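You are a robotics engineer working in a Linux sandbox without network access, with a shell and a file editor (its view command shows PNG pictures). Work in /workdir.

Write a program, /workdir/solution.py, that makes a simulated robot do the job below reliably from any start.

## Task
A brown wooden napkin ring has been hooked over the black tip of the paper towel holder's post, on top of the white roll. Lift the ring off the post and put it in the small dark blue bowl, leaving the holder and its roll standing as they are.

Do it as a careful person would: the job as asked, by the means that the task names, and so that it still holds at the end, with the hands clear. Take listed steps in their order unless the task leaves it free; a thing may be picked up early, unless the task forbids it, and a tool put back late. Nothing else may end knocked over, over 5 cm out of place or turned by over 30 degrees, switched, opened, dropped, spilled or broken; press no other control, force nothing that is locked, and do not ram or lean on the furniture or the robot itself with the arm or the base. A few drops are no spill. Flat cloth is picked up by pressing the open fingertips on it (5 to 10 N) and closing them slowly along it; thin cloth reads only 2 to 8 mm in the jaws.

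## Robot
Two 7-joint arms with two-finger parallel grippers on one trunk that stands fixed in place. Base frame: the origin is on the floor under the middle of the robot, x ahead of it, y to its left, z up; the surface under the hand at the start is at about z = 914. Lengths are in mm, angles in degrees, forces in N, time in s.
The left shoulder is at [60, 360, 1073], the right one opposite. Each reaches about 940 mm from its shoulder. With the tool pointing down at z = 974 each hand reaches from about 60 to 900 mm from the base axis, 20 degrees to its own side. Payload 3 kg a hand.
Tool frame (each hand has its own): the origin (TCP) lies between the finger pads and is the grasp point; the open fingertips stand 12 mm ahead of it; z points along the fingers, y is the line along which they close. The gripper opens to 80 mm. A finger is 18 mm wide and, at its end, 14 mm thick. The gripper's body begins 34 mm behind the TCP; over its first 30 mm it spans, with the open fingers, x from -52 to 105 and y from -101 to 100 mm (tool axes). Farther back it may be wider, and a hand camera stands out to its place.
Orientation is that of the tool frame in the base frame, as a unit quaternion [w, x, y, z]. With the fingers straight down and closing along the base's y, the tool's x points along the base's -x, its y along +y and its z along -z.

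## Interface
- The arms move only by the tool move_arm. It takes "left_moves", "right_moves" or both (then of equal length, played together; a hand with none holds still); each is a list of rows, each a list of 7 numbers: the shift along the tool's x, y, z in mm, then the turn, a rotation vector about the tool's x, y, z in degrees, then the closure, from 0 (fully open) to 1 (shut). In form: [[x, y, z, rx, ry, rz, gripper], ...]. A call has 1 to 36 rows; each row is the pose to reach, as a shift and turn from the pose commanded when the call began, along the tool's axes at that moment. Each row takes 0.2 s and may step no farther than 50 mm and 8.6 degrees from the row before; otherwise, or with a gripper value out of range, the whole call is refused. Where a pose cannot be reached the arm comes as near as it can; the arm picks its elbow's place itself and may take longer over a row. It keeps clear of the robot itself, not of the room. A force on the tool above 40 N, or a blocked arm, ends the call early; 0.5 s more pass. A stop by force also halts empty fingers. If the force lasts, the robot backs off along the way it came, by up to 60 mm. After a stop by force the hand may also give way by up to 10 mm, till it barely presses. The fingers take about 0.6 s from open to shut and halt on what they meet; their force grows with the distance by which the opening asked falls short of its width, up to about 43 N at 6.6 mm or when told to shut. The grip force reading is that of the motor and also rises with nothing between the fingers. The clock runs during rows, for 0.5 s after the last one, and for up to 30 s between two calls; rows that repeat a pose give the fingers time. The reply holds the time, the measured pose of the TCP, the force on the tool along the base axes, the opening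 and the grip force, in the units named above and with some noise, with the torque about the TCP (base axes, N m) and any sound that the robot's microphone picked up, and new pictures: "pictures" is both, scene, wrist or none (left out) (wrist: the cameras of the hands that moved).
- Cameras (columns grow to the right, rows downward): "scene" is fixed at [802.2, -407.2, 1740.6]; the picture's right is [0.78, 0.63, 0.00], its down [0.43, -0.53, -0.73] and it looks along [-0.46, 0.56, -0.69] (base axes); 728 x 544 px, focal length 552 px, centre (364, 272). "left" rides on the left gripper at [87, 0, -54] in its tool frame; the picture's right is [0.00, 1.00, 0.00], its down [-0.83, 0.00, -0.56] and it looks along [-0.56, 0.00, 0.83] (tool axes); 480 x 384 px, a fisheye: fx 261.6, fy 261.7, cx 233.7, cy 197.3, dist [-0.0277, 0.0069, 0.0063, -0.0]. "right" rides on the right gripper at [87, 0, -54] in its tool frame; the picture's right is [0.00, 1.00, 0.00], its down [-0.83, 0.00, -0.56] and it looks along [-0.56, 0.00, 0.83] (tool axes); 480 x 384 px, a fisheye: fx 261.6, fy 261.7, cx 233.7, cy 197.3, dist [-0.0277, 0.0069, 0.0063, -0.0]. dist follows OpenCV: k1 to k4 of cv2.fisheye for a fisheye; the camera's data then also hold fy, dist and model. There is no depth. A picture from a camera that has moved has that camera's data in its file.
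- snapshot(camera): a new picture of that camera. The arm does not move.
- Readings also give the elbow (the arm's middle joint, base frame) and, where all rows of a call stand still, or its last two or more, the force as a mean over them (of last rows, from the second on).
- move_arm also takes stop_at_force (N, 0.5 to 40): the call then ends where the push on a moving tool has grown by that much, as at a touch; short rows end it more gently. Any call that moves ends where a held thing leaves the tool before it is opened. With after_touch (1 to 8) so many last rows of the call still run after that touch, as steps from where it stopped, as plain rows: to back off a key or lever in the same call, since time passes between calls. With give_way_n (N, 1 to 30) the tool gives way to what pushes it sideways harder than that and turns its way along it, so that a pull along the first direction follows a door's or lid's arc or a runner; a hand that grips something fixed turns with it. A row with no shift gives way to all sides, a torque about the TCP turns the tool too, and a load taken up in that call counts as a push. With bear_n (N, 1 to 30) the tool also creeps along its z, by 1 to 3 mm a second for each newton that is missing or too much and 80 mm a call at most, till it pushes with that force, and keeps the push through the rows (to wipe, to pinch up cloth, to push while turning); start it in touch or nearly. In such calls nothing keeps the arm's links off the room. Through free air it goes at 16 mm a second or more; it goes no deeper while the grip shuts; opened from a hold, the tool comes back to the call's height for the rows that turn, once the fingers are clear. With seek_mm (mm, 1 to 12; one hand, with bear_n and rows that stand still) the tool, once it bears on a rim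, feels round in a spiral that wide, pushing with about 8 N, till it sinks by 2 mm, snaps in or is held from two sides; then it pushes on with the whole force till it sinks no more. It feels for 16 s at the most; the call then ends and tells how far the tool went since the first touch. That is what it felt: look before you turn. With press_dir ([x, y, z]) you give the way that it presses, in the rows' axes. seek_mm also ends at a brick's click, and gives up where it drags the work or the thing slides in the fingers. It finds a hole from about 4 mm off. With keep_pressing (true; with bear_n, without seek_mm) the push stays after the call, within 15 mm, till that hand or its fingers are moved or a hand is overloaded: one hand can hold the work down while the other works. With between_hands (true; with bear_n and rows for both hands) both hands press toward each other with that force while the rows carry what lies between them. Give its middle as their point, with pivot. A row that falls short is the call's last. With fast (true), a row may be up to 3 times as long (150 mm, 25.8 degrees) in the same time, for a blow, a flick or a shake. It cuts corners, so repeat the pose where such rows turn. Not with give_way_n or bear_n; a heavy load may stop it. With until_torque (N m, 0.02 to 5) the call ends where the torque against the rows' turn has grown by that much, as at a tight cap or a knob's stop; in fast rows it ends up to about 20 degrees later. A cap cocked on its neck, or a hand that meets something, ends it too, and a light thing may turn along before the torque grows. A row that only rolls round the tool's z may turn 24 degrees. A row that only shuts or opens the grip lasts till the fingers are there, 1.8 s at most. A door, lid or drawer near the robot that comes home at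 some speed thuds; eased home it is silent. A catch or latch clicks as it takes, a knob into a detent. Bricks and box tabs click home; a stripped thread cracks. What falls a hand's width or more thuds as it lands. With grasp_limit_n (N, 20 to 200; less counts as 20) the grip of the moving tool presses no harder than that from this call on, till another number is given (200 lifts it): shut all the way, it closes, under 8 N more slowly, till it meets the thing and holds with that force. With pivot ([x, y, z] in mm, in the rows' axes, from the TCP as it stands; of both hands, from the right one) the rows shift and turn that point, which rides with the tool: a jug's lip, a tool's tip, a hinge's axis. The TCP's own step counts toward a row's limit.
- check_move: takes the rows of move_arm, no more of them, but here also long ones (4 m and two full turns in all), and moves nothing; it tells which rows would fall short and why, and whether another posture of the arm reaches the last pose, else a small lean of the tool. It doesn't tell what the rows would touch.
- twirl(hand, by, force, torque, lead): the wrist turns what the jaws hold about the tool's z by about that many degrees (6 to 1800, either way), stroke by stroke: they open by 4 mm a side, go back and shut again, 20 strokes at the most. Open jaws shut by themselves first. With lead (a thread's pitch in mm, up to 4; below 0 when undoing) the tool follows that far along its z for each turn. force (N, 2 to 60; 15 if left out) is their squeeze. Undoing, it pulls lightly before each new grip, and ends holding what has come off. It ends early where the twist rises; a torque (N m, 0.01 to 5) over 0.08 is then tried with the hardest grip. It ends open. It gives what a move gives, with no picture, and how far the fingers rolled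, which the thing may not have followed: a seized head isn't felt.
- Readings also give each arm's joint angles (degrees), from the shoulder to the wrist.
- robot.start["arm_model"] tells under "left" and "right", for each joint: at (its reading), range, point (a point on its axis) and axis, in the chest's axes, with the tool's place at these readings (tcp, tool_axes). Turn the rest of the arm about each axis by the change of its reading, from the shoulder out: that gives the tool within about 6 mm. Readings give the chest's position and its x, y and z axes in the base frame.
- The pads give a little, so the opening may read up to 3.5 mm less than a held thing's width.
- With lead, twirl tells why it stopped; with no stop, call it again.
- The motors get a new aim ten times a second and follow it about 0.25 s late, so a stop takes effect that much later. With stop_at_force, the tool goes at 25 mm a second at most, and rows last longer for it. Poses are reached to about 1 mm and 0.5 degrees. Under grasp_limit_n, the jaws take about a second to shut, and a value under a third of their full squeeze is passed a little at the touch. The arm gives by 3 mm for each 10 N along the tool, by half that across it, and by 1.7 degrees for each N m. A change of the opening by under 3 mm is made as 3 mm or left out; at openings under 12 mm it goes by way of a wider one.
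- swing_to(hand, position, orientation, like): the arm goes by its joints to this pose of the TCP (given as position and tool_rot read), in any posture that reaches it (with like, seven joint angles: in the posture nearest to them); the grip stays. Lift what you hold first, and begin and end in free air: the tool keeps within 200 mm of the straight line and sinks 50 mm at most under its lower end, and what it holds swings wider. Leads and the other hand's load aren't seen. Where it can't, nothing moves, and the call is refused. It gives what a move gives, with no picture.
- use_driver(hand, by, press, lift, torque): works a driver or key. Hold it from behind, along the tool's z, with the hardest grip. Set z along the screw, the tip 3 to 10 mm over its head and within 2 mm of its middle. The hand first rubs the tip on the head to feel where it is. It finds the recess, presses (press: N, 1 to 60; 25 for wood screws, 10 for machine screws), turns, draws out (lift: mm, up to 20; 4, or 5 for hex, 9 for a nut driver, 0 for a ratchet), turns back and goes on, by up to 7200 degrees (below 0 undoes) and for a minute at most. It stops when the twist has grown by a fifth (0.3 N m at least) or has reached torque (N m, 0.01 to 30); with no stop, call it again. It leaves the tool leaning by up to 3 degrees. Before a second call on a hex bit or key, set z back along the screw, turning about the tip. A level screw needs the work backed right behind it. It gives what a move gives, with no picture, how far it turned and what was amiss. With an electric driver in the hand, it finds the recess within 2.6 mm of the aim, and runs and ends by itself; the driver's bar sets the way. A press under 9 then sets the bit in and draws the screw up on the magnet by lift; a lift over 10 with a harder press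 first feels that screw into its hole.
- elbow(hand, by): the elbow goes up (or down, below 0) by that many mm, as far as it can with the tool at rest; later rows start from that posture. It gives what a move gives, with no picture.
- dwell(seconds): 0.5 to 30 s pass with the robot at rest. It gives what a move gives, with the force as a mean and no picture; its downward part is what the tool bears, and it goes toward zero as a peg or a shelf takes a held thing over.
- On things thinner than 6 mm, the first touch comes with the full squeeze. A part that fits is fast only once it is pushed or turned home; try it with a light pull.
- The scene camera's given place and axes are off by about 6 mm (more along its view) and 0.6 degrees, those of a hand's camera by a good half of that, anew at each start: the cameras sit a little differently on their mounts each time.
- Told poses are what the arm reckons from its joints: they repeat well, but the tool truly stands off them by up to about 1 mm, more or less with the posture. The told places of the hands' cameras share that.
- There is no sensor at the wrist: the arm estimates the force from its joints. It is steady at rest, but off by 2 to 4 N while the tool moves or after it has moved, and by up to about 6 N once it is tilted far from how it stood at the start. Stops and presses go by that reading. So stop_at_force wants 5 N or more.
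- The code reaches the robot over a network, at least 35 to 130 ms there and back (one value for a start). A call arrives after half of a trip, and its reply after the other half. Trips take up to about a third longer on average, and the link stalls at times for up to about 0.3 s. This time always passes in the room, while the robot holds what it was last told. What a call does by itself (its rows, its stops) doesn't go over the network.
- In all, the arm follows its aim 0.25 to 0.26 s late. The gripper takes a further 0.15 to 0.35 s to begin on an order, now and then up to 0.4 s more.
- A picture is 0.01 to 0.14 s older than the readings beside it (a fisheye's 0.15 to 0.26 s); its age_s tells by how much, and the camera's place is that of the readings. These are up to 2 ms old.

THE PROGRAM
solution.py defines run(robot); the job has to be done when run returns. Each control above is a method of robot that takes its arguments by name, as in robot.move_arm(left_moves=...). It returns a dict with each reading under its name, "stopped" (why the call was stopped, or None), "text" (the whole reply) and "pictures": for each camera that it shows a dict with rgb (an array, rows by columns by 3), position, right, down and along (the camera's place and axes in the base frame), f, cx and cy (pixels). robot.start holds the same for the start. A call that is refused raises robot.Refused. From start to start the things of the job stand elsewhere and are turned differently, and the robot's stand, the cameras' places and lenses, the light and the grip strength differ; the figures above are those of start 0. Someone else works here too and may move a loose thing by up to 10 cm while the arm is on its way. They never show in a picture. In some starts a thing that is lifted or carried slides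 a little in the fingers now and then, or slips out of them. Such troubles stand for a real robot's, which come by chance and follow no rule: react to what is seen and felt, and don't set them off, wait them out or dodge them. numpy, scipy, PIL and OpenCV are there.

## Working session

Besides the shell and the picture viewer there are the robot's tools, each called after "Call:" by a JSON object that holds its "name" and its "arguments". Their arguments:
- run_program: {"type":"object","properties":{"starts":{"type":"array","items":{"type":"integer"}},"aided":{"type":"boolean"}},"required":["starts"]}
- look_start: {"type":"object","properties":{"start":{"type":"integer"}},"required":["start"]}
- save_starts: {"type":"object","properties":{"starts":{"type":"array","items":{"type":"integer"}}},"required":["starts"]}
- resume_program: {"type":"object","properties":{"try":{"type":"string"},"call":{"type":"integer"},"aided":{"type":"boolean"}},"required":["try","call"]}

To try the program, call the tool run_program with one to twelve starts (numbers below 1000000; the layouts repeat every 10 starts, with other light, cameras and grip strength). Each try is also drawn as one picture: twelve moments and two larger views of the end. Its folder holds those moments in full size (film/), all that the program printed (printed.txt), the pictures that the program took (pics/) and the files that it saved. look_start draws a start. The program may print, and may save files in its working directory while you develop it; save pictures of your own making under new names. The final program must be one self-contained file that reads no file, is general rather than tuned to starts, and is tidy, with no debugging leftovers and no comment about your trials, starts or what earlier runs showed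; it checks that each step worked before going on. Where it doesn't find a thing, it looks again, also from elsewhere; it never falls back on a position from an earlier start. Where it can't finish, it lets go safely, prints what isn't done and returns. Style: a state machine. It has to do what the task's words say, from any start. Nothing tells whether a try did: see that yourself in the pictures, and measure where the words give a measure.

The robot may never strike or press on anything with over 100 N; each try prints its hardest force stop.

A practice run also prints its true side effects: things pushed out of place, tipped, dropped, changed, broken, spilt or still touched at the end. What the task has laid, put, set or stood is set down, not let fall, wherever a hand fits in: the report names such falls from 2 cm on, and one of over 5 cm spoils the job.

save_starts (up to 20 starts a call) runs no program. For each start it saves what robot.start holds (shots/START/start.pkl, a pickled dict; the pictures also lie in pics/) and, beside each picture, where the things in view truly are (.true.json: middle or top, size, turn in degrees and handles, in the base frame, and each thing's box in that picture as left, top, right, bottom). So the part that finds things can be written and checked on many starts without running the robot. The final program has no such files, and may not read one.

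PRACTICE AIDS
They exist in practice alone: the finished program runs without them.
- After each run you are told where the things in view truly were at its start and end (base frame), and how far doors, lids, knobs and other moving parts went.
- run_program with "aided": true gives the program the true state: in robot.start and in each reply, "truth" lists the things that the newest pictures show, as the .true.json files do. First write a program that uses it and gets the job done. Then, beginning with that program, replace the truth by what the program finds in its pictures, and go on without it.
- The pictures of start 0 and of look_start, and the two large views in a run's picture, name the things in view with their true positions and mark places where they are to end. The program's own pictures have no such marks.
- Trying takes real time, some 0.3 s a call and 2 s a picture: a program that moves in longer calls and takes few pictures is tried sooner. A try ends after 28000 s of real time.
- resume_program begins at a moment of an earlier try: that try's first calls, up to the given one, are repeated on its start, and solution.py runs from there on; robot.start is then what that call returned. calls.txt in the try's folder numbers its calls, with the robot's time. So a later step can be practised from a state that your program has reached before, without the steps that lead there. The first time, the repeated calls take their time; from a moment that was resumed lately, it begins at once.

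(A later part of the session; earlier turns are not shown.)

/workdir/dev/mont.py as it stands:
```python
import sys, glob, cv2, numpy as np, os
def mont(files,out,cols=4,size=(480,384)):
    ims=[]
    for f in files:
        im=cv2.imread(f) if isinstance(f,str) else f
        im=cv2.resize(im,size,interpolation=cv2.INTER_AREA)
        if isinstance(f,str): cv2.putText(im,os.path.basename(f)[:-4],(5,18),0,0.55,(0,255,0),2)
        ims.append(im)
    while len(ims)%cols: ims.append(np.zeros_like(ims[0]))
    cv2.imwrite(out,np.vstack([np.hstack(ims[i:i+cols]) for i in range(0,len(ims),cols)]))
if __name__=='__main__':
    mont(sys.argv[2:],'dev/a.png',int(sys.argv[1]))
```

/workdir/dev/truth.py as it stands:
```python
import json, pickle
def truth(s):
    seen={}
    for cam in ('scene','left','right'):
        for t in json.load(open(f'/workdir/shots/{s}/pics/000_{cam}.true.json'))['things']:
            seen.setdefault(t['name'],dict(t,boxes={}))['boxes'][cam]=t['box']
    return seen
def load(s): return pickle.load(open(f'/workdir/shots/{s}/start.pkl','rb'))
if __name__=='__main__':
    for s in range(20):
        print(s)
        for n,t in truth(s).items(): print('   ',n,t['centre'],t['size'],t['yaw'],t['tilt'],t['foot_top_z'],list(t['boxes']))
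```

View /workdir/dev/a.png

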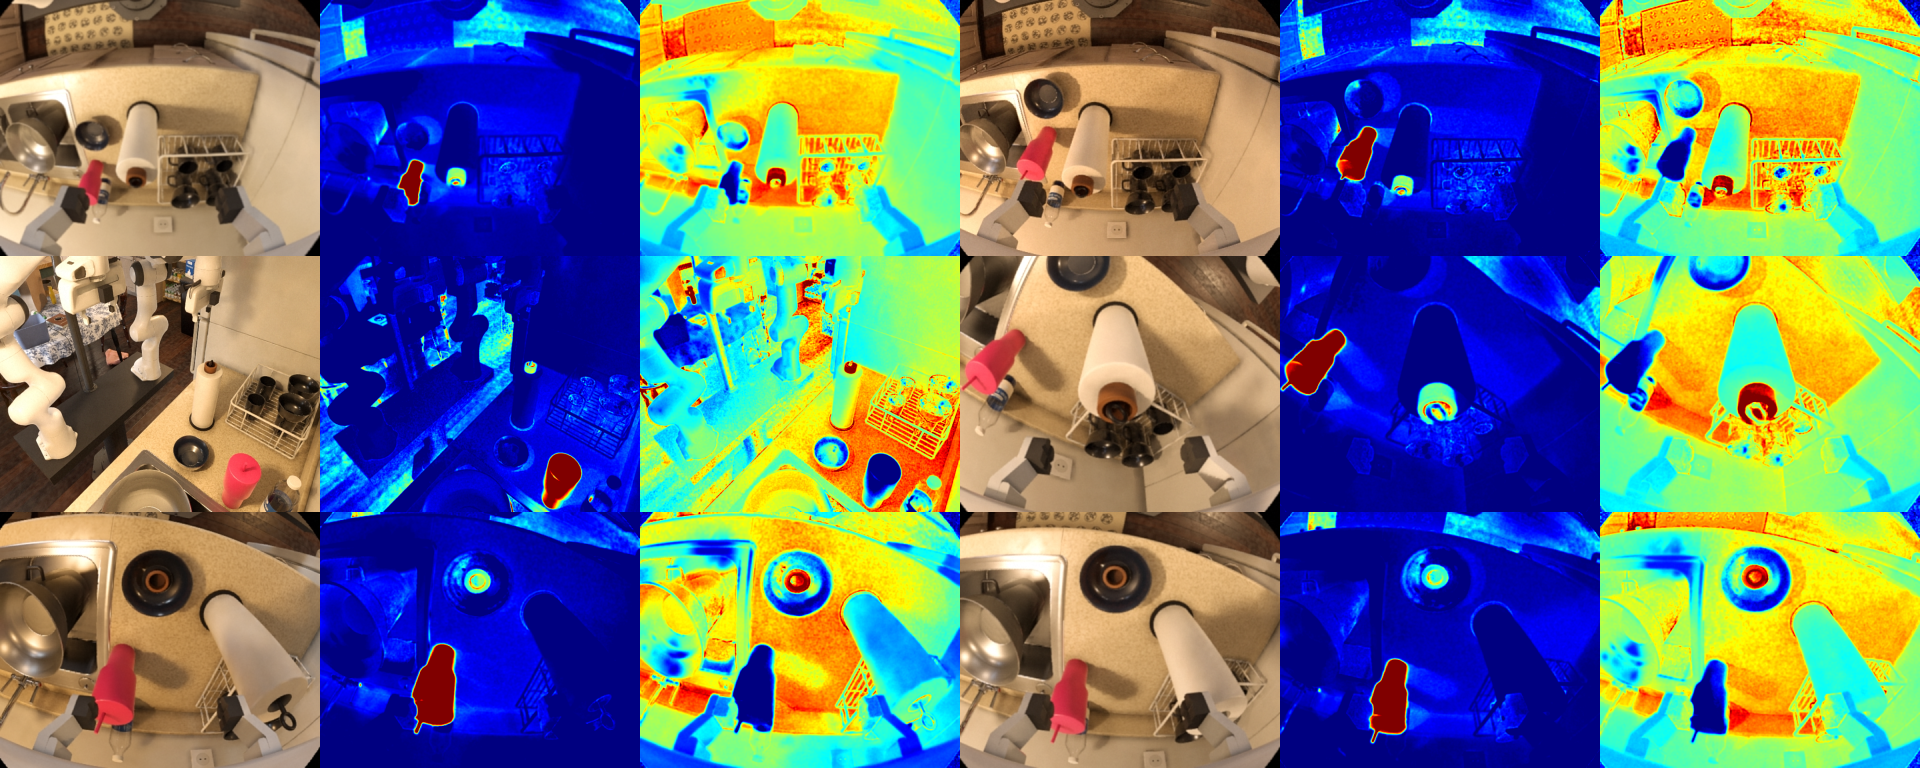

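```bash
cd /workdir; cat runs/003_start11/calls.txt | tr '\n' ';'; grep -n "^view\|^park\|^down" runs/003_start11/printed.txt | cut -c1-200; python3 - <<'E'
import sys; sys.path.insert(0,'dev')
from mont import mont
mont([f'runs/003_start{s}/pics/011_scene.png' for s in (1,5,3,8)],'dev/a.png',2,(728,544))
E
```

```text
1 2.2 s move_arm;2 5.1 s move_arm;3 7.0 s move_arm;4 9.5 s move_arm;5 11.4 s move_arm;6 13.2 s move_arm;7 15.8 s move_arm;8 17.8 s move_arm;9 19.3 s move_arm;10 20.7 s move_arm;11 23.4 s move_arm;12 24.8 s move_arm;13 26.4 s move_arm;14 28.4 s move_arm;1:park 2.2 None [362.6, -193.2, 1449.6] [0.3, 0.7, 0.5] 80.0 0.1 [16.0, -21.6, 8.0, 82.0, 3.4, 119.3, 25.2] [18.0, -360.0, 1396.9]
3:view1 5.1 None [553.5, 44.7, 1315.2] [1.8, -0.8, -0.5] 80.0 0.1 [24.3, 10.0, 17.5, 73.7, -3.4, 83.8, 2.0] [170.9, -283.1, 1370.1]
4:view2 7.0 None [601.4, 83.5, 1262.5] [1.2, 0.4, -0.2] 80.0 0.0 [26.7, 21.5, 17.3, 65.7, -7.0, 80.7, 3.4] [218.1, -253.1, 1338.1]
5:down 9.5 None [610.4, 89.5, 1218.1] [0.4, -0.1, 0.2] 80.0 0.1 [26.2, 21.8, 17.2, 71.9, -6.9, 74.2, 3.0] [220.1, -254.0, 1337.0]
```

View /workdir/dev/a.png

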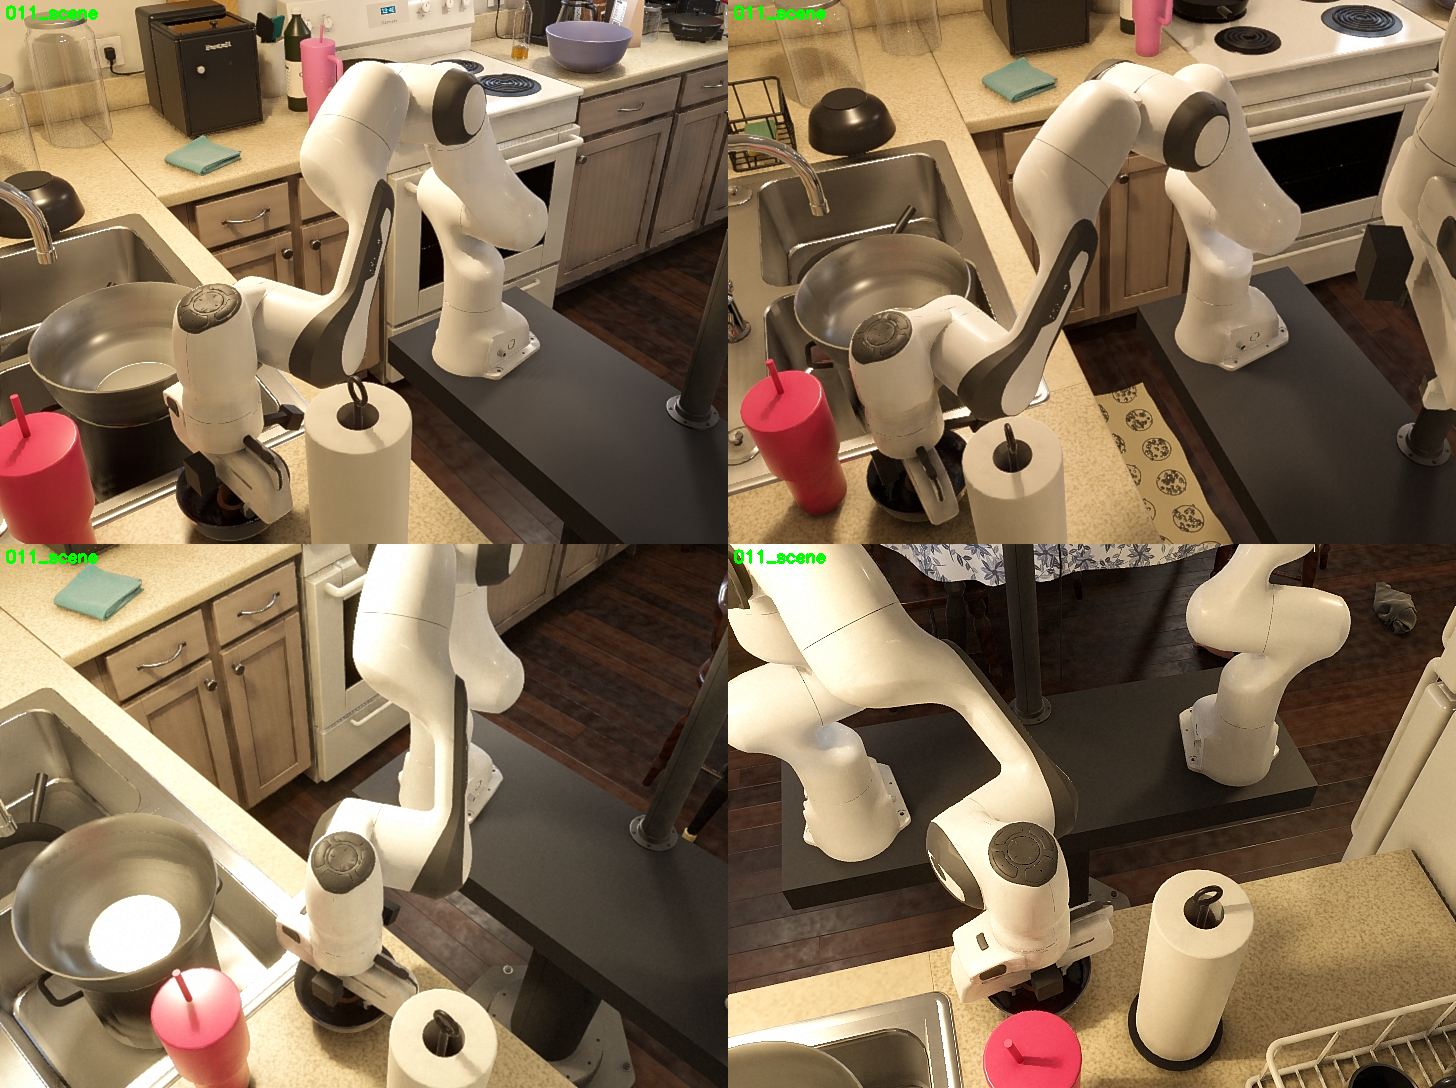

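```bash
cd /workdir; cp solution.py dev/proto.py; cat > dev/p1_head.py <<'E'
"""Lift the napkin ring off the paper towel holder's post and set it down in the dark blue bowl.

Lengths are in mm and angles in degrees, in the robot's base frame unless stated otherwise.
"""
from dataclasses import dataclass
from itertools import product

import cv2
import numpy as np
from scipy.optimize import least_squares
from scipy.spatial.transform import Rotation

UP = np.array([0.0, 0.0, 1.0])

# The counter, and the part of the space over it that the hands can work in.
COUNTER_Z = 914.0
WORK_X = (250.0, 950.0)
WORK_Y = (-600.0, 600.0)

# The things. Outlines are lists of (height, radius).
RING_RADIUS, RING_HEIGHT = 23.5, 25.0
RING_OUTLINE = ((-RING_HEIGHT / 2, RING_RADIUS), (RING_HEIGHT / 2, RING_RADIUS))
ROLL_RADIUS, ROLL_TOP = 47.0, COUNTER_Z + 283.0
POST_RADIUS, POST_TOP = 15.0, ROLL_TOP + 45.0
FOOT_RADIUS, FOOT_TOP = 60.0, COUNTER_Z + 8.0
BOWL_RADIUS, BOWL_RIM, BOWL_FLOOR = 69.0, COUNTER_Z + 56.0, COUNTER_Z + 6.5
BOWL_INSIDE = ((BOWL_FLOOR, 31.0), (BOWL_FLOOR + 17.0, 54.0), (BOWL_RIM, 66.0))
CUP_RADIUS, CUP_TOP = 48.0, COUNTER_Z + 252.0
CUP_OUTLINE = ((0.0, 33.0), (100.0, 45.0), (204.0, CUP_RADIUS))


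def unit(vector):
    return vector / np.linalg.norm(vector, axis=-1, keepdims=True)


def compass(count):
    """That many directions in a plane, evenly spread."""
    angles = np.linspace(0.0, 2.0 * np.pi, count, endpoint=False)
    return np.column_stack([np.cos(angles), np.sin(angles)])


def cross_axes(axis):
    """Two unit vectors at right angles to the axis and to each other."""
    first = unit(np.cross(axis, np.eye(3)[np.argmin(np.abs(axis))]))
    return np.array([first, np.cross(axis, first)])


def turned_shape(origin, axis, outline):
    """Points on the circles of a round thing."""
    circle = compass(48) @ cross_axes(axis)
    return np.vstack([origin + height * axis + radius * circle for height, radius in outline])


def at_height(xy, z):
    xy = np.asarray(xy, float)[..., :2]
    return np.concatenate([xy, np.full(xy.shape[:-1] + (1,), z)], axis=-1)


def apart(a, b):
    """Distance as seen from above."""
    return np.linalg.norm(np.asarray(a)[..., :2] - np.asarray(b)[..., :2], axis=-1)


def in_workspace(point):
    return WORK_X[0] < point[0] < WORK_X[1] and WORK_Y[0] < point[1] < WORK_Y[1]


E
cat > dev/p2_vision.py <<'E'
# ---------------------------------------------------------------------------------- seeing

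class View:
    """A picture with its camera. Its colours are taken relative to its own bright parts."""

    def __init__(self, picture, shift=0.0):
        self.origin = np.asarray(picture["position"], float) + shift
        self.axes = np.array([picture[name] for name in ("right", "down", "along")], float)
        self.focal = np.array([picture["f"], picture.get("fy", picture["f"])], float)
        self.middle = np.array([picture["cx"], picture["cy"]], float)
        self.fisheye = picture["dist"] if picture.get("model") == "fisheye" else None
        smooth = cv2.GaussianBlur(np.asarray(picture["rgb"], np.float32), (0, 0), 0.8)
        red, green, blue = np.moveaxis(np.log(smooth + 6.0), -1, 0)
        bright = green >= np.percentile(green, 60)
        self.light, self.red, self.yellow = (
            layer - np.median(layer[bright]) for layer in (green, red - green, green - blue))
        self.pink = (self.red > 0.55) & (self.yellow < -0.05)

    def stretch(self, angle):
        return 1.0 + sum(k * angle ** (2 * i + 2) for i, k in enumerate(self.fisheye))

    def pixels(self, points):
        local = (points - self.origin) @ self.axes.T
        if self.fisheye is None:
            scale = 1.0 / np.maximum(local[..., 2:], 1e-3)
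        else:
            off_axis = np.linalg.norm(local[..., :2], axis=-1, keepdims=True) + 1e-9
            angle = np.arctan2(off_axis, local[..., 2:])
            scale = angle * self.stretch(angle) / off_axis
        return self.middle + self.focal * local[..., :2] * scale

    def rays(self, pixels):
        flat = (np.asarray(pixels, float) - self.middle) / self.focal
        if self.fisheye is None:
            return unit(at_height(flat, 1.0)) @ self.axes
        angle = bent = np.linalg.norm(flat, axis=-1, keepdims=True) + 1e-9
        for _ in range(6):
            angle = bent / self.stretch(angle)
        return np.concatenate([flat * np.sin(angle) / bent, np.cos(angle)], axis=-1) @ self.axes

    def sample(self, layer, points):
        """The layer's values at a 2-D array of points; NaN outside of the picture."""
        pixels = np.clip(self.pixels(points), -1e4, 1e4).astype(np.float32)
        return cv2.remap(layer, pixels, None, cv2.INTER_LINEAR, borderValue=np.nan)

    def blobs(self, mask, least_area):
        mask = cv2.morphologyEx(mask.astype(np.uint8), cv2.MORPH_CLOSE, np.ones((3, 3), np.uint8))
        contours, _ = cv2.findContours(mask, cv2.RETR_EXTERNAL, cv2.CHAIN_APPROX_SIMPLE)
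        return [Blob(self, cv2.convexHull(contour)[:, 0])
                for contour in contours if cv2.contourArea(contour) >= least_area]

    def brown_blobs(self):
        near_pink = cv2.dilate(self.pink.astype(np.uint8), np.ones((3, 3), np.uint8)) > 0
        brown = (self.red > 0.22) & (self.yellow > 0.16) & (self.red + self.yellow > 0.5)
        return self.blobs(brown & ~near_pink, 40)


class Blob:
    """A patch of colour, kept as how far it reaches to each side of its line of sight."""

    SIDES = compass(32)

    def __init__(self, view, hull):
        rays = view.rays(hull)
        self.view = view
        self.sight = unit(rays.min(axis=0) + rays.max(axis=0))
        self.sides = self.SIDES @ cross_axes(self.sight)
        self.reach = self.extent(rays)
        self.half_width = self.reach.mean()

    def extent(self, rays):
        return (rays @ self.sides.T / np.maximum(rays @ self.sight, 1e-3)[:, None]).max(axis=0)

    def misfit(self, shape):
        """By how many pixels the shape's silhouette overreaches the patch, on each side."""
        return (self.extent(shape - self.view.origin) - self.reach) * self.view.focal[0]

    def off_sight(self, point):
        return np.linalg.norm(np.cross(point - self.view.origin, self.sight))


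@dataclass
class Ring:
    centre: np.ndarray
    axis: np.ndarray

    @property
    def shape(self):
        return turned_shape(self.centre, self.axis, RING_OUTLINE)

    @property
    def bottom(self):
        return self.shape[:, 2].min()

    @property
    def tilt(self):
        return np.degrees(np.arccos(min(1.0, abs(self.axis[2]))))

    def moved(self, turn, shift):
        return Ring(turn.apply(self.centre) + shift, turn.apply(self.axis))


def fit_ring(blobs, guess, free_axis=False):
    """The ring whose silhouettes match the blobs best, and its mean misfit in pixels."""
    sideways = cross_axes(guess.axis) * free_axis

    def ring_of(values):
        return Ring(guess.centre + values[:3], unit(guess.axis + values[3:] @ sideways / 30.0))

    def misfit(values):
        shape = ring_of(values).shape
        return np.concatenate([blob.misfit(shape) - 1.0 for blob in blobs] + [0.05 * values[3:]])

    fit = least_squares(misfit, np.full(5, 0.1), loss="soft_l1", diff_step=None, max_nfev=40)
    return ring_of(fit.x), np.abs(fit.fun[:-2]).mean()


def matching_blobs(blobs, centre, slack):
    """Of each view, the blob that a ring near this place would make."""
    chosen = {}
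    for blob in sorted(blobs, key=lambda blob: -blob.off_sight(centre)):
        radius = blob.half_width * (centre - blob.view.origin) @ blob.sight
        if blob.off_sight(centre) < slack and 0.75 < radius / RING_RADIUS < 1.3:
            chosen[blob.view] = blob
    return list(chosen.values())


def find_rings(views):
    """The rings that these views suggest, as (ring, views that show it), the likeliest first."""
    blobs = [blob for view in views for blob in view.brown_blobs()]
    found = []
    for blob in blobs:
        places = [blob.view.origin + blob.sight * RING_RADIUS * size / blob.half_width
                  for size in np.linspace(0.85, 1.15, 13)]
        places = [place for place in places
                  if in_workspace(place) and COUNTER_Z - 200.0 < place[2] < POST_TOP + 40.0]
        if not places:
            continue
        place = max(places, key=lambda place: sum(
            30.0 - other.off_sight(place) for other in matching_blobs(blobs, place, 25.0)))
        group = matching_blobs(blobs, place, 25.0)
        ring, misfit = fit_ring(group, Ring(place, UP))
        ring_pixels = np.mean([other.half_width * other.view.focal[0] for other in group])
        if in_workspace(ring.centre) and misfit < 1.0 + 0.12 * ring_pixels:
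            found.append((ring, len(group), misfit / ring_pixels))
    return [entry[:2] for entry in sorted(found, key=lambda entry: (-entry[1], entry[2]))]


def circle_scores(view, grid, height, radius, band):
    """For each grid point, how much of a circle around it is dark inside and light outside."""
    step = grid[1, 0, 0] - grid[0, 0, 0]
    light = view.sample(view.light, at_height(grid, height))
    pad = int((radius + band) / step) + 2
    light = np.pad(light, pad, constant_values=np.nan)

    def shifted(offset):
        row, column = pad + np.rint(offset / step).astype(int)
        return light[row:row + grid.shape[0], column:column + grid.shape[1]]

    score = 0.0
    for way in compass(40):
        inside, outside = shifted(way * (radius - band)), shifted(way * (radius + band))
        score = score + np.nan_to_num(np.clip(outside - inside, -0.3, 0.7) * (inside < -0.8))
    return score / (40 * 0.7)


def find_circle(views, height, radius, band, bounds):
    """The middle of the best such circle within the bounds, and its score in each view."""
    rim = radius + band
    grid = np.stack(np.meshgrid(*(np.arange(low - rim, high + rim, 2.5) for low, high in bounds),
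                                indexing="ij"), axis=-1)
    scores = np.array([circle_scores(view, grid, height, radius, band) for view in views])
    blurred = [cv2.dilate(score.astype(np.float32), np.ones((3, 3), np.uint8)) for score in scores]
    total = np.sum(np.maximum(blurred, 0.0) ** 2 + 0.1 * scores, axis=0)
    row, column = np.unravel_index(np.argmax(total), total.shape)
    return grid[row, column], np.array(blurred)[:, row, column]


def fit_rim(view, middle):
    """The bowl's middle from its rim in a view from above, or None if the rim is not there."""
    ways = compass(72)
    radii = BOWL_RADIUS + np.arange(-12.0, 12.1, 0.5)
    for _ in range(2):
        light = view.sample(view.light, at_height(middle + ways[:, None] * radii[:, None], BOWL_RIM))
        light = np.exp(np.minimum(light, -0.4))
        rise = np.nan_to_num(light[:, 6:] - light[:, :-6]) * (light[:, :-6] < 0.4)
        clear = rise.max(axis=1) > 0.1
        if clear.sum() < 24:
            return None
        edge = middle + ways[clear] * radii[3:-3][rise[clear].argmax(axis=1), None]
        fit = least_squares(lambda v: np.append(apart(edge, v) - v[2], v[2] - BOWL_RADIUS),
                            [*middle, BOWL_RADIUS], loss="cauchy", f_scale=1.5)
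        middle = fit.x[:2]
    fits = np.sum(np.abs(fit.fun) < 2.5) >= 28 and abs(fit.x[2] - BOWL_RADIUS) < 5.0
    return middle if fits else None


def find_bowl(views):
    """The bowl's middle as seen from above, or None. The first view that shows its rim counts."""
    middle, scores = find_circle(views, BOWL_RIM, BOWL_RADIUS, 7.0, (WORK_X, WORK_Y))
    for view, score in zip(views, scores):
        refined = fit_rim(view, middle) if score > 0.6 else None
        if refined is not None:
            return refined
    return None


def find_holder(views, near):
    """The middle of the holder's black foot, looked for around a place; None if unseen."""
    bounds = [(value - 110.0, value + 110.0) for value in near[:2]]
    middle, scores = find_circle(views, FOOT_TOP - 2.0, FOOT_RADIUS, 4.0, bounds)
    return middle, scores


def find_cup(views):
    """The foot of the tall pink cup on the counter, or None. Parts of it may be hidden."""
    blobs = [blob for view in views for blob in view.blobs(view.pink, 300)]

    def misfits(xy, group):
        shape = turned_shape(at_height(xy, COUNTER_Z), UP, CUP_OUTLINE)
        return [np.maximum(blob.misfit(shape), -60.0) for blob in group]

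    def agreement(xy):
        return sum(np.exp(-np.abs(misfit) / 8.0).mean() * (np.percentile(misfit, 25) > -12.0)
                   for misfit in misfits(xy, blobs))

    places = [blob.view.origin + blob.sight * (z - blob.view.origin[2]) / blob.sight[2]
              for blob in blobs for z in COUNTER_Z + np.arange(20.0, 200.0, 10.0)
              if blob.sight[2] < -0.2]
    places = [place[:2] for place in places if in_workspace(place)]
    place = max(places, key=agreement, default=None)
    if place is None or agreement(place) < 0.2:
        return None
    group = [blob for blob, misfit in zip(blobs, misfits(place, blobs))
             if np.percentile(misfit, 25) > -12.0]
    return least_squares(lambda xy: np.concatenate(misfits(xy, group)), place,
                         loss="cauchy", f_scale=2.0).x


E
cat > dev/t4.py <<'E'
import sys, time; sys.path.insert(0,'dev')
exec(open('dev/p1_head.py').read()+open('dev/p2_vision.py').read())
from truth import *
import pickle
np.set_printoptions(precision=1,suppress=True,linewidth=200)
CUP={0:(668,-90),1:(868,-140),2:(735,-90),3:(738,-140),4:(704,-90),5:(789,-140),6:(808,-190),7:(734,-140),8:(680,-148),9:(806,-140)}
for s in range(20):
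    d=load(s); T=truth(s); t0=time.time()
    V=[View(d['pictures'][c]) for c in ('right','left','scene')]
    rs=find_rings(V); rc=np.array(T['napkin ring']['centre']); bc=np.array(T['dark blue bowl']['centre'][:2]); t1=time.time()
    b=find_bowl(V); m,sc=find_circle(V,BOWL_RIM,BOWL_RADIUS,7.0,(WORK_X,WORK_Y)); t2=time.time(); c=find_cup(V); h,hs=find_holder(V,rc+[40,30,0])
    print(s,rs[0][0].centre-rc,[ (n,int(np.linalg.norm(r.centre-rc))) for r,n in rs[:5]],'bowl',None if b is None else b-bc,(sc*100).astype(int),'cup',None if c is None else c-CUP[s%10],'h',h-rc[:2],(hs*100).astype(int),f'{t1-t0:.1f} {t2-t1:.1f} {time.time()-t2:.1f}')
E
python3 dev/t4.py
```

```text
0 [ 0.8 -2.5  1.7] [(3, 3), (3, 3), (3, 3), (1, 260), (1, 608)] bowl [-4.1 -3.8] [100  88  72] cup [ 3.4 -3. ] h [-1.5 -1.5] [56 54 60] 0.2 0.2 0.0
1 [-2.8 -3.6  7.9] [(3, 9), (3, 9), (3, 9), (1, 542)] bowl [-5.  -1.9] [96 74 66] cup [-3.5 -4.6] h [-1.5 -4. ] [54 46  0] 0.2 0.2 0.0
2 [-1.3 -2.3  1. ] [(3, 2), (3, 2), (3, 2), (1, 566), (1, 310)] bowl [ 3.5 -2.9] [96 94 75] cup [-1.5 -5.5] h [ 1. -4.] [54 52 61] 0.2 0.2 0.0
3 [ 0.1  4.8 -1.1] [(3, 4), (3, 4), (3, 4), (1, 286), (1, 567)] bowl [2.  2.5] [96 85 81] cup [5.4 0.3] h [1.  3.5] [57 53  0] 0.2 0.2 0.0
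4 [-7.2 -3.1  7.8] [(3, 11), (3, 11), (3, 11), (1, 253), (1, 351)] bowl [-5.5 -1.2] [97 52 91] cup [ 0.  -6.2] h [ 1. -4.] [50 56 12] 0.1 0.2 0.0
5 [ 6.5  3.4 -3.7] [(3, 8), (3, 8), (3, 8), (1, 348), (1, 497)] bowl [ 3.2 -2.9] [81 70 21] cup [ 7.8 -2.9] h [1. 1.] [56 54  0] 0.2 0.2 0.0
6 [ 4.3  0.7 -2.3] [(3, 4), (3, 4), (3, 4), (1, 329), (1, 324)] bowl [-8. -0.] [97 91 93] cup [ 3.8 -3.6] h [-6.5 -1.5] [55 55 15] 0.2 0.2 0.0
7 [-0.   0.   2.9] [(3, 2), (3, 2), (3, 2), (1, 466), (1, 307)] bowl [0.4 3.3] [95 64 96] cup [ 1.2 -2.3] h [1.  3.5] [57 49 15] 0.1 0.2 0.0
8 [ -2.3 -12.5   3.7] [(3, 13), (3, 13), (3, 13), (1, 452), (1, 324)] bowl [-3.6  1.6] [100  95  53] cup [ -2.9 -11.3] h [ -4.  -11.5] [16 53 59] 0.3 0.2 0.0
9 [-4.9 -1.6  2.7] [(3, 5), (3, 5), (3, 5)] bowl [-5.  -1.5] [98 89 96] cup [-1.2 -7.5] h [-4. -4.] [54 52 62] 0.2 0.2 0.0
10 [-2.5 -3.2  7.4] [(3, 8), (3, 8), (3, 8), (1, 112), (1, 253)] bowl [-1.  -3.3] [100  89  87] cup [-3. -0.] h [-1.5 -1.5] [51 49 60] 0.3 0.2 0.0
11 [-1.9  1.4  1.3] [(3, 2), (3, 2), (3, 2), (1, 403), (1, 325)] bowl [-3.8 -4.3] [75 80 93] cup [-2.2  3.2] h [-4.   3.5] [24 54 58] 0.2 0.2 0.0
12 [-320.4 -134.5   93.3] [(1, 359)] bowl [1.7 0.2] [97 83 22] cup [-15.4   0.5] h [-1.5 -1.5] [55 50  6] 0.1 0.2 0.0
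13 [-256.  -102.5   -2. ] [(1, 275), (1, 481)] bowl [-3.7  0.2] [93 83 22] cup [ 2.5 -2.7] h [-4. -4.] [59 54  0] 0.2 0.2 0.0
14 [ 1.4 -0.7 -2. ] [(3, 2), (3, 2), (3, 2), (1, 320), (1, 305)] bowl [-2.5  1.1] [97 97 98] cup [ 1.6 -4.9] h [-1.5 -1.5] [57 53 62] 0.2 0.2 0.0
15 [-6.8 -2.9  7.2] [(3, 10), (3, 10), (3, 10), (1, 480), (1, 331)] bowl [-4.5 -6.1] [87 70 73] cup [-7.7  4. ] h [-1.5 -4. ] [59 53 14] 0.1 0.2 0.0
16 [ -8.7 -12.1  17.4] [(2, 22), (1, 519), (1, 326)] bowl [ 0.7 -5.3] [99 96 18] cup [ 6.5 -6.7] h [ 1.  -6.5] [49 58 10] 0.2 0.2 0.0
17 [ 3.7 -1.4 -7.7] [(3, 8), (3, 8), (3, 8), (1, 208)] bowl [-4.5 -1.2] [97 91 35] cup [  6.5 -11. ] h [-1.5  1. ] [58 56 17] 0.2 0.2 0.0
18 [2.5 0.8 3.3] [(3, 4), (3, 4), (3, 4), (1, 191)] bowl [-0.3  1.3] [100  91  70] cup [ 5.6 -3.1] h [-1.5 -1.5] [55 56  0] 0.1 0.2 0.0
19 [-4.1 -0.3  3.4] [(3, 5), (3, 5), (3, 5)] bowl [-11.9  -2.7] [95 82 94] cup [-1.8 -2.7] h [-9.  -1.5] [59 55 59] 0.1 0.2 0.0
```

```bash
cd /workdir; cat > dev/t5.py <<'E'
import sys, time; sys.path.insert(0,'dev')
exec(open('dev/p1_head.py').read()+open('dev/p2_vision.py').read())
from truth import *; from mont import mont
np.set_printoptions(precision=2,suppress=True,linewidth=200)
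ims=[]
for s in range(20):
    d=load(s); T=truth(s); out=[]
    for c in ('right','left','scene'):
        v=View(d['pictures'][c]); b=T['napkin ring']['boxes'][c]
        R=v.red[b[1]:b[3],b[0]:b[2]]; Y=v.yellow[b[1]:b[3],b[0]:b[2]]; m=R>np.percentile(R,65)
        out.append(f'{np.median(R[m]):.2f},{np.median(Y[m]):.2f}')
        if s in (12,13,16):
            im=d['pictures'][c]['rgb'][:,:,::-1].copy()
            brown=(v.red > 0.22) & (v.yellow > 0.16) & (v.red + v.yellow > 0.5)
            im2=im.copy(); im2[brown]=(0,255,0)
            ce=((b[0]+b[2])//2,(b[1]+b[3])//2)
            ims+=[cv2.getRectSubPix(im,(100,100),ce),cv2.getRectSubPix(im2,(100,100),ce)]
    print(s,*out,end=' | ' if s%2==0 else '\n')
mont([cv2.resize(i,(240,240),interpolation=cv2.INTER_NEAREST) for i in ims],'dev/a.png',6,(240,240))
E
python3 dev/t5.py
```

```text
0 0.42,0.43 0.43,0.35 0.44,0.50 | 1 0.42,0.45 0.43,0.39 0.44,0.35
2 0.42,0.42 0.44,0.44 0.45,0.57 | 3 0.39,0.43 0.41,0.41 0.43,0.43
4 0.41,0.40 0.42,0.40 0.43,0.49 | 5 0.41,0.40 0.42,0.37 0.39,0.34
6 0.40,0.41 0.42,0.40 0.45,0.54 | 7 0.41,0.36 0.46,0.46 0.51,0.62
8 0.41,0.39 0.43,0.39 0.41,0.42 | 9 0.41,0.44 0.43,0.42 0.45,0.56
10 0.42,0.45 0.43,0.40 0.45,0.53 | 11 0.41,0.42 0.43,0.43 0.46,0.57
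12 0.32,0.27 0.44,0.41 0.45,0.46 | 13 0.38,0.39 0.44,0.47 0.42,0.43
14 0.42,0.41 0.44,0.40 0.49,0.57 | 15 0.43,0.41 0.44,0.41 0.46,0.56
16 0.40,0.38 0.43,0.40 0.47,0.55 | 17 0.45,0.47 0.46,0.45 0.47,0.60
18 0.40,0.39 0.44,0.44 0.41,0.33 | 19 0.41,0.37 0.44,0.42 0.48,0.57
```

View /workdir/dev/a.png

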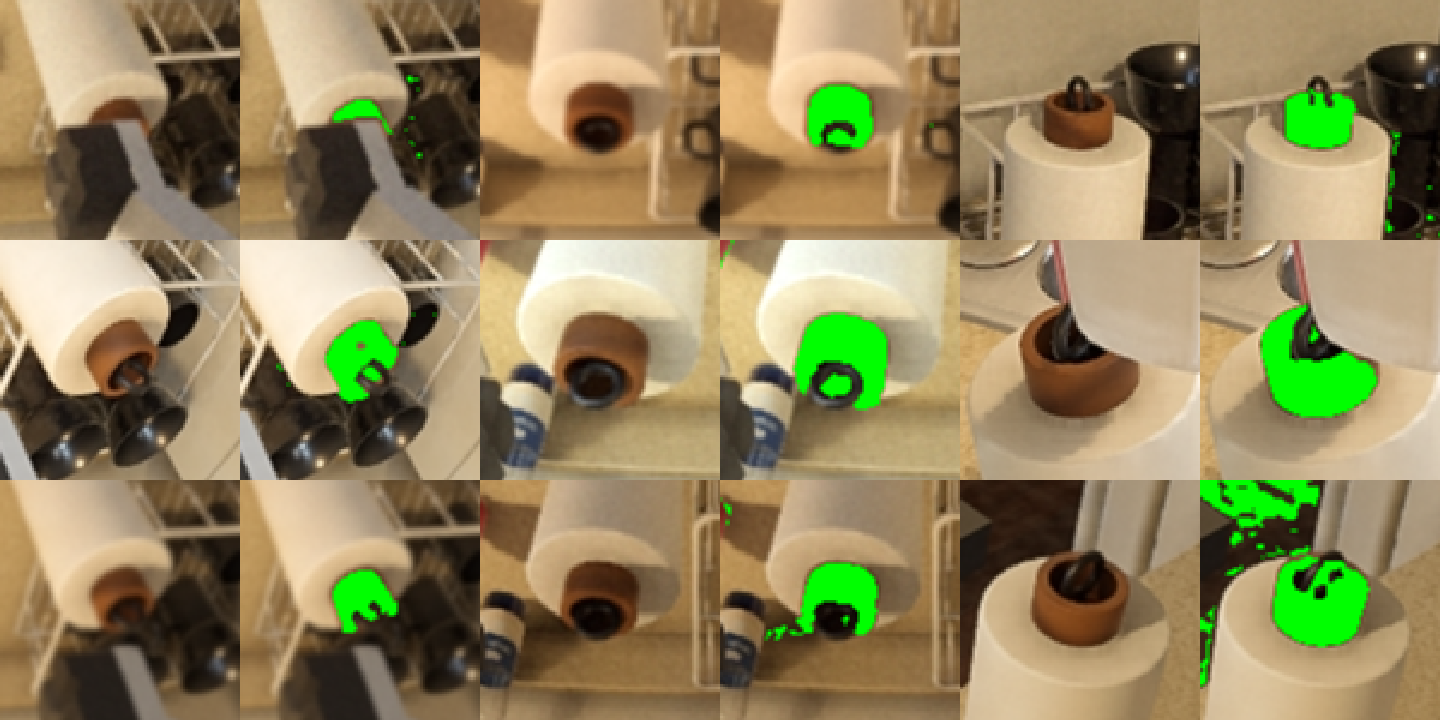

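```bash
cd /workdir; python3 - <<'E'
s=open('dev/p2_vision.py').read()
s=s.replace('''brown = (self.red > 0.22) & (self.yellow > 0.16) & (self.red + self.yellow > 0.5)''','''brown = (self.red > 0.25) & (self.yellow > 0.16) & (self.red + self.yellow > 0.5)''')
s=s.replace('''    def misfit(values):
        shape = ring_of(values).shape
        return np.concatenate([blob.misfit(shape) - 1.0 for blob in blobs] + [0.05 * values[3:]])

    fit = least_squares(misfit, np.full(5, 0.1), loss="soft_l1", diff_step=None, max_nfev=40)
    return ring_of(fit.x), np.abs(fit.fun[:-2]).mean()
''','''    def misfit(values):
        # Each view may be aimed a little askew, at a price.
        shape, aims = ring_of(values[:5]).shape, values[5:].reshape(-1, 2)
        sides = [blob.misfit(shape) - 1.0 + Blob.SIDES @ aim for blob, aim in zip(blobs, aims)]
        return np.concatenate(sides + [0.05 * values[3:5], 0.5 * values[5:]])

    fit = least_squares(misfit, np.full(5 + 2 * len(blobs), 0.1), loss="soft_l1", max_nfev=40)
    return ring_of(fit.x[:5]), np.abs(fit.fun[:len(blobs) * len(Blob.SIDES)]).mean()
''')
open('dev/p2_vision.py','w').write(s)
E
python3 dev/t4.py | cut -c1-90
cat > dev/t6.py <<'E'
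import sys, time, pickle; sys.path.insert(0,'dev')
exec(open('dev/p1_head.py').read()+open('dev/p2_vision.py').read())
from mont import mont
np.set_printoptions(precision=1,suppress=True,linewidth=200)
def pose(r):
    w,x,y,z=r['right_tool_rot']; return np.array(r['right_position']),Rotation.from_quat([x,y,z,w])
ims=[]
def pads(v,p,R,width,show=None):
    out=[]
    for sg in (-1,1):
        c=v.pixels(p+R.apply([0,sg*(width/2+5),3])).astype(int)
        win=v.light[c[1]-50:c[1]+50,c[0]-50:c[0]+50]
        core=np.median(win[42:58,42:58])
        m=cv2.morphologyEx((win<core+0.65).astype(np.uint8),cv2.MORPH_OPEN,np.ones((5,5),np.uint8))
        n,lab,st,ce=cv2.connectedComponentsWithStats(m); k=lab[50,50]
        if show is not None:
            im=show[c[1]-50:c[1]+50,c[0]-50:c[0]+50,::-1].copy(); cs,_=cv2.findContours((lab==k).astype(np.uint8),0,1); cv2.drawContours(im,cs,-1,(0,255,0),1); ims.append(im)
        ray=R.inv().apply(v.rays(ce[k]+c-50)); o=R.inv().apply(v.origin-p)
        out.append((o,ray,st[k,4]))
    return out
for s in range(1,13):
    L=dict(pickle.load(open(f'runs/003_start{s}/log.pkl','rb')))
    rc=np.array([t for t in L['start']['truth'] if t['name']=='napkin ring'][0]['centre'])+[0,0,0.4]
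    o=[];G=[]
    for tag in ('view1','view2','down'):
        v=View(L[tag]['pictures']['right']); p,R=pose(L[tag])
        g=matching_blobs(v.brown_blobs(),rc,25); G+=g
        r,m=fit_ring(g,Ring(rc+3,UP)); o.append(f'{R.inv().apply(r.centre-rc)} {m:.1f}')
    f=[]
    for tag in ('view1','view2'):
        v=View(L[tag]['pictures']['right']); p,R=pose(L[tag]); w=L[tag]['right_width']
        (o1,r1,a1),(o2,r2,a2)=pads(v,p,R,w,L[tag]['pictures']['right']['rgb'] if tag=='view1' else None)
        t=(w+10)/(r2[1]-r1[1]); f.append(f'{o1+t*(r1+r2)/2} {a1} {a2}')
    print(s,*o,'|',*f)
mont(ims,'dev/a.png',8,(160,160))
E
python3 dev/t6.py
```

```text
0 [-0.5 -5.1  1.9] [(3, 5), (3, 5), (3, 5), (1, 608), (1, 260)] bowl [-4.1 -3.8] [100  88 
1 [-14.  -22.1 -13.3] [(3, 29), (3, 29), (3, 29), (1, 541)] bowl [-5.  -1.9] [96 74 66] cu
2 [-1.1 -1.3 -1.3] [(3, 2), (3, 2), (3, 2), (1, 566), (1, 310)] bowl [ 3.5 -2.9] [96 94 75
3 [-0.2  0.8 -8. ] [(3, 8), (3, 8), (3, 8), (1, 286), (1, 668)] bowl [2.  2.5] [96 85 81] 
4 [-1.8 -5.9  3.1] [(3, 6), (3, 6), (3, 6), (1, 253), (1, 350)] bowl [-5.5 -1.2] [97 52 91
5 [  1.1 -14.3 -33.2] [(3, 36), (3, 36), (3, 36), (2, 31)] bowl [ 3.2 -2.9] [81 70 21] cup
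6 [-8.4 -2.1  7.3] [(3, 11), (3, 11), (3, 11), (1, 331), (1, 325)] bowl [-8. -0.] [97 91 9
7 [-0.3 -1.1  1.4] [(3, 1), (3, 1), (3, 1), (1, 466)] bowl [0.4 3.3] [95 64 96] cup [ 1.2 
8 [ -7.3 -11.6   5.3] [(3, 14), (3, 14), (3, 14), (1, 453), (1, 324)] bowl [-3.6  1.6] [10
9 [-5.1 -6.6  4.2] [(3, 9), (3, 9), (3, 9), (1, 371), (1, 499)] bowl [-5.  -1.5] [98 89 96
10 [-0.1 -4.2  2. ] [(3, 4), (3, 4), (3, 4), (1, 112), (1, 254)] bowl [-1.  -3.3] [100  89
11 [-3.3  1.6  1.8] [(3, 4), (3, 4), (3, 4), (1, 405), (1, 330)] bowl [-3.8 -4.3] [75 80 9
12 [ 13.6   6.9 -18.1] [(3, 23), (3, 23), (3, 23), (1, 360)] bowl [1.7 0.2] [97 83 22] cup
13 [-1.8 -3.7  4.1] [(3, 5), (3, 5), (3, 5), (1, 482), (1, 276)] bowl [-3.7  0.2] [93 83 2
14 [ 1.  -3.5 -0.9] [(3, 3), (3, 3), (3, 3), (1, 320), (1, 305)] bowl [-2.5  1.1] [97 97 9
15 [-5.1 -4.6  5.6] [(3, 8), (3, 8), (3, 8), (1, 483), (1, 332)] bowl [-4.5 -6.1] [87 70 7
16 [ 2.2 -5.1 14.3] [(3, 15), (3, 15), (3, 15), (1, 518), (1, 326)] bowl [ 0.7 -5.3] [99 9
17 [ 3.3 -0.1 -6. ] [(3, 6), (3, 6), (3, 6), (1, 209)] bowl [-4.5 -1.2] [97 91 35] cup [  
18 [ -4.7  -9.1 -14.4] [(3, 17), (3, 17), (3, 17), (1, 191), (1, 280)] bowl [-0.3  1.3] [1
19 [-5.3 -2.8  4. ] [(3, 7), (3, 7), (3, 7), (1, 682)] bowl [-11.9  -2.7] [95 82 94] cup [
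1 [ 1.4  1.  -6.5] 0.6 [ 1.5 -1.2 -2.4] 0.6 [-1.8  1.2 -4.3] 0.6 | [ 4.1 -0.3 -6.5] 2771 2138 [ 4.6 -0.2 -6.6] 2699 2210
2 [-2.9 -1.4 -8.8] 0.5 [-5.1 -1.3 -1.3] 0.8 [-7.4 -0.1  1. ] 0.6 | [-3.  -2.2  0.4] 2041 1463 [-2.6 -2.1  0.3] 2219 1464
3 [-1.   3.1 -6.4] 0.6 [ 1.5  1.9 -4.8] 0.7 [-1.   1.8 -2.7] 0.9 | [ 5.   0.7 -6.7] 2874 2274 [ 5.1  0.6 -6.4] 2845 2232
4 [ 1.  -0.3 -3.7] 0.5 [ 2.3 -1.  -3.9] 0.8 [ 1.2 -1.2 -1.5] 0.6 | [ 2.7 -0.5  1. ] 1693 1774 [ 2.9 -0.5  2.3] 1686 2051
5 [-3.3  0.1 -6.4] 0.6 [ 2.8 -0.5 -8.2] 0.9 [ 2.9 -2.  -5.9] 0.9 | [ 7.8  1.1 -2.5] 1747 3591 [ 4.3 -0.8  1.6] 1735 5120
6 [ 1.5  2.8 -5.7] 0.7 [ 3.   2.7 -6.4] 0.9 [ 1.9  2.  -4.6] 0.8 | [ 3.5  1.3 -2.5] 1902 1891 [ 1.6 -0.6  4.3] 2011 5668
7 [-3.8  4.  -4.5] 0.5 [-4.7  1.3 -3.1] 0.6 [-4.2  0.5 -3.3] 0.8 | [-5.5  2.1  3.6] 2179 1561 [-9.4  4.2  7.7] 3083 1586
8 [ 0.4  3.8 -4.9] 0.6 [ 1.7  2.3 -6. ] 0.7 [ 0.8  1.7 -2.4] 0.7 | [ 4.3 -0.  -4.3] 2881 1774 [ 2.6 -1.8  1.7] 2910 5846
9 [ 4.1 -0.  -7.6] 0.6 [ 2.4  0.2 -4.9] 0.7 [-1.1  1.1 -3.2] 0.7 | [ 3.4  1.1 -2.8] 1734 2272 [ 5.4 -0.2 -6.1] 2573 2239
10 [ 1.5 -2.9 -6.5] 0.8 [ 2.1 -1.5 -6.3] 0.9 [-0.2 -2.4 -0.5] 0.6 | [ 1.6 -1.8  1.7] 1605 1725 [ 2.8 -2.4  6.3] 1575 3459
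11 [ 0.1 -1.4 -3.2] 0.7 [-1.1 -0.5 -2.2] 0.6 [-4.7 -0.3 -1.4] 0.5 | [ 1.1 -1.6 -1.8] 2632 1570 [ 1.  -1.6 -2. ] 2620 1589
12 [-3.3 -3.3 -5. ] 0.7 [-1.7 -4.1  1.2] 0.6 [-4.8 -4.5  6. ] 0.5 | [-2.8 -3.   6.8] 1453 1528 [-3.1 -3.4  6.8] 1432 1564
```

View /workdir/dev/a.png

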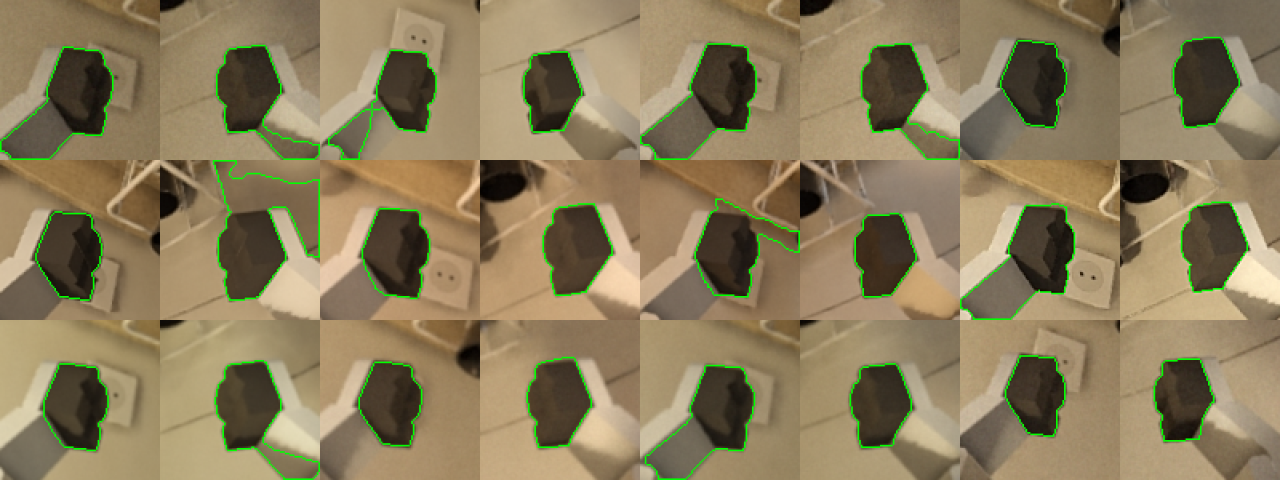

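```bash
cd /workdir; cat > dev/t7.py <<'E'
import sys, time, pickle; sys.path.insert(0,'dev')
exec(open('dev/p1_head.py').read()+open('dev/p2_vision.py').read())
from truth import *
def pose(r,side):
    w,x,y,z=r[side+'_tool_rot']; return np.array(r[side+'_position']),Rotation.from_quat([x,y,z,w])
V=unit(np.array([54,0,87.])); S=0.125
g=np.arange(-30,30,S); vv,yy=np.meshgrid(-g,g+45,indexing='ij')
ims=[]
for s in range(20):
    d=load(s)
    for side in ('left','right'):
        v=View(d['pictures'][side]); p,R=pose(d,side)
        for sg in (-1,1):
            P=vv[...,None]*V+sg*yy[...,None]*np.array([0,1,0])
            ims.append(np.nan_to_num(v.sample(v.light,p+P@R.as_matrix().T)).astype(np.float32))
ref=ims[0]; 
for it in range(3):
    al=[];sh=[]
    for im in ims:
        r=cv2.matchTemplate(im,ref[130:370,150:330],cv2.TM_CCOEFF_NORMED); y,x=np.unravel_index(r.argmax(),r.shape); sh.append((x-150,y-130))
    sh=np.array(sh,float); sh-=sh.mean(0)
    ref=np.median([cv2.warpAffine(im,np.float32([[1,0,-a],[0,1,-b]]),im.shape[::-1],borderMode=cv2.BORDER_REPLICATE) for im,(a,b) in zip(ims,sh)],axis=0).astype(np.float32)
print(sh.std(0)*S)
im=cv2.cvtColor(np.clip((ref+2.2)/2.4*255,0,255).astype(np.uint8),cv2.COLOR_GRAY2BGR); im=cv2.resize(im,None,fx=2,fy=2)
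for k in range(-25,30,5):
    q=int((k+30)/S*2); cv2.line(im,(q,0),(q,960),(0,160,0),1); cv2.line(im,(0,q),(960,q),(0,160,0),1)
    cv2.putText(im,str(k+5),(q+2,14),0,.5,(0,0,255),2); cv2.putText(im,str(-k),(2,q-2),0,.5,(0,0,255),2)
cv2.imwrite('dev/a.png',im)
E
python3 dev/t7.py
```

```text
[2.95319568 2.44241842]
```

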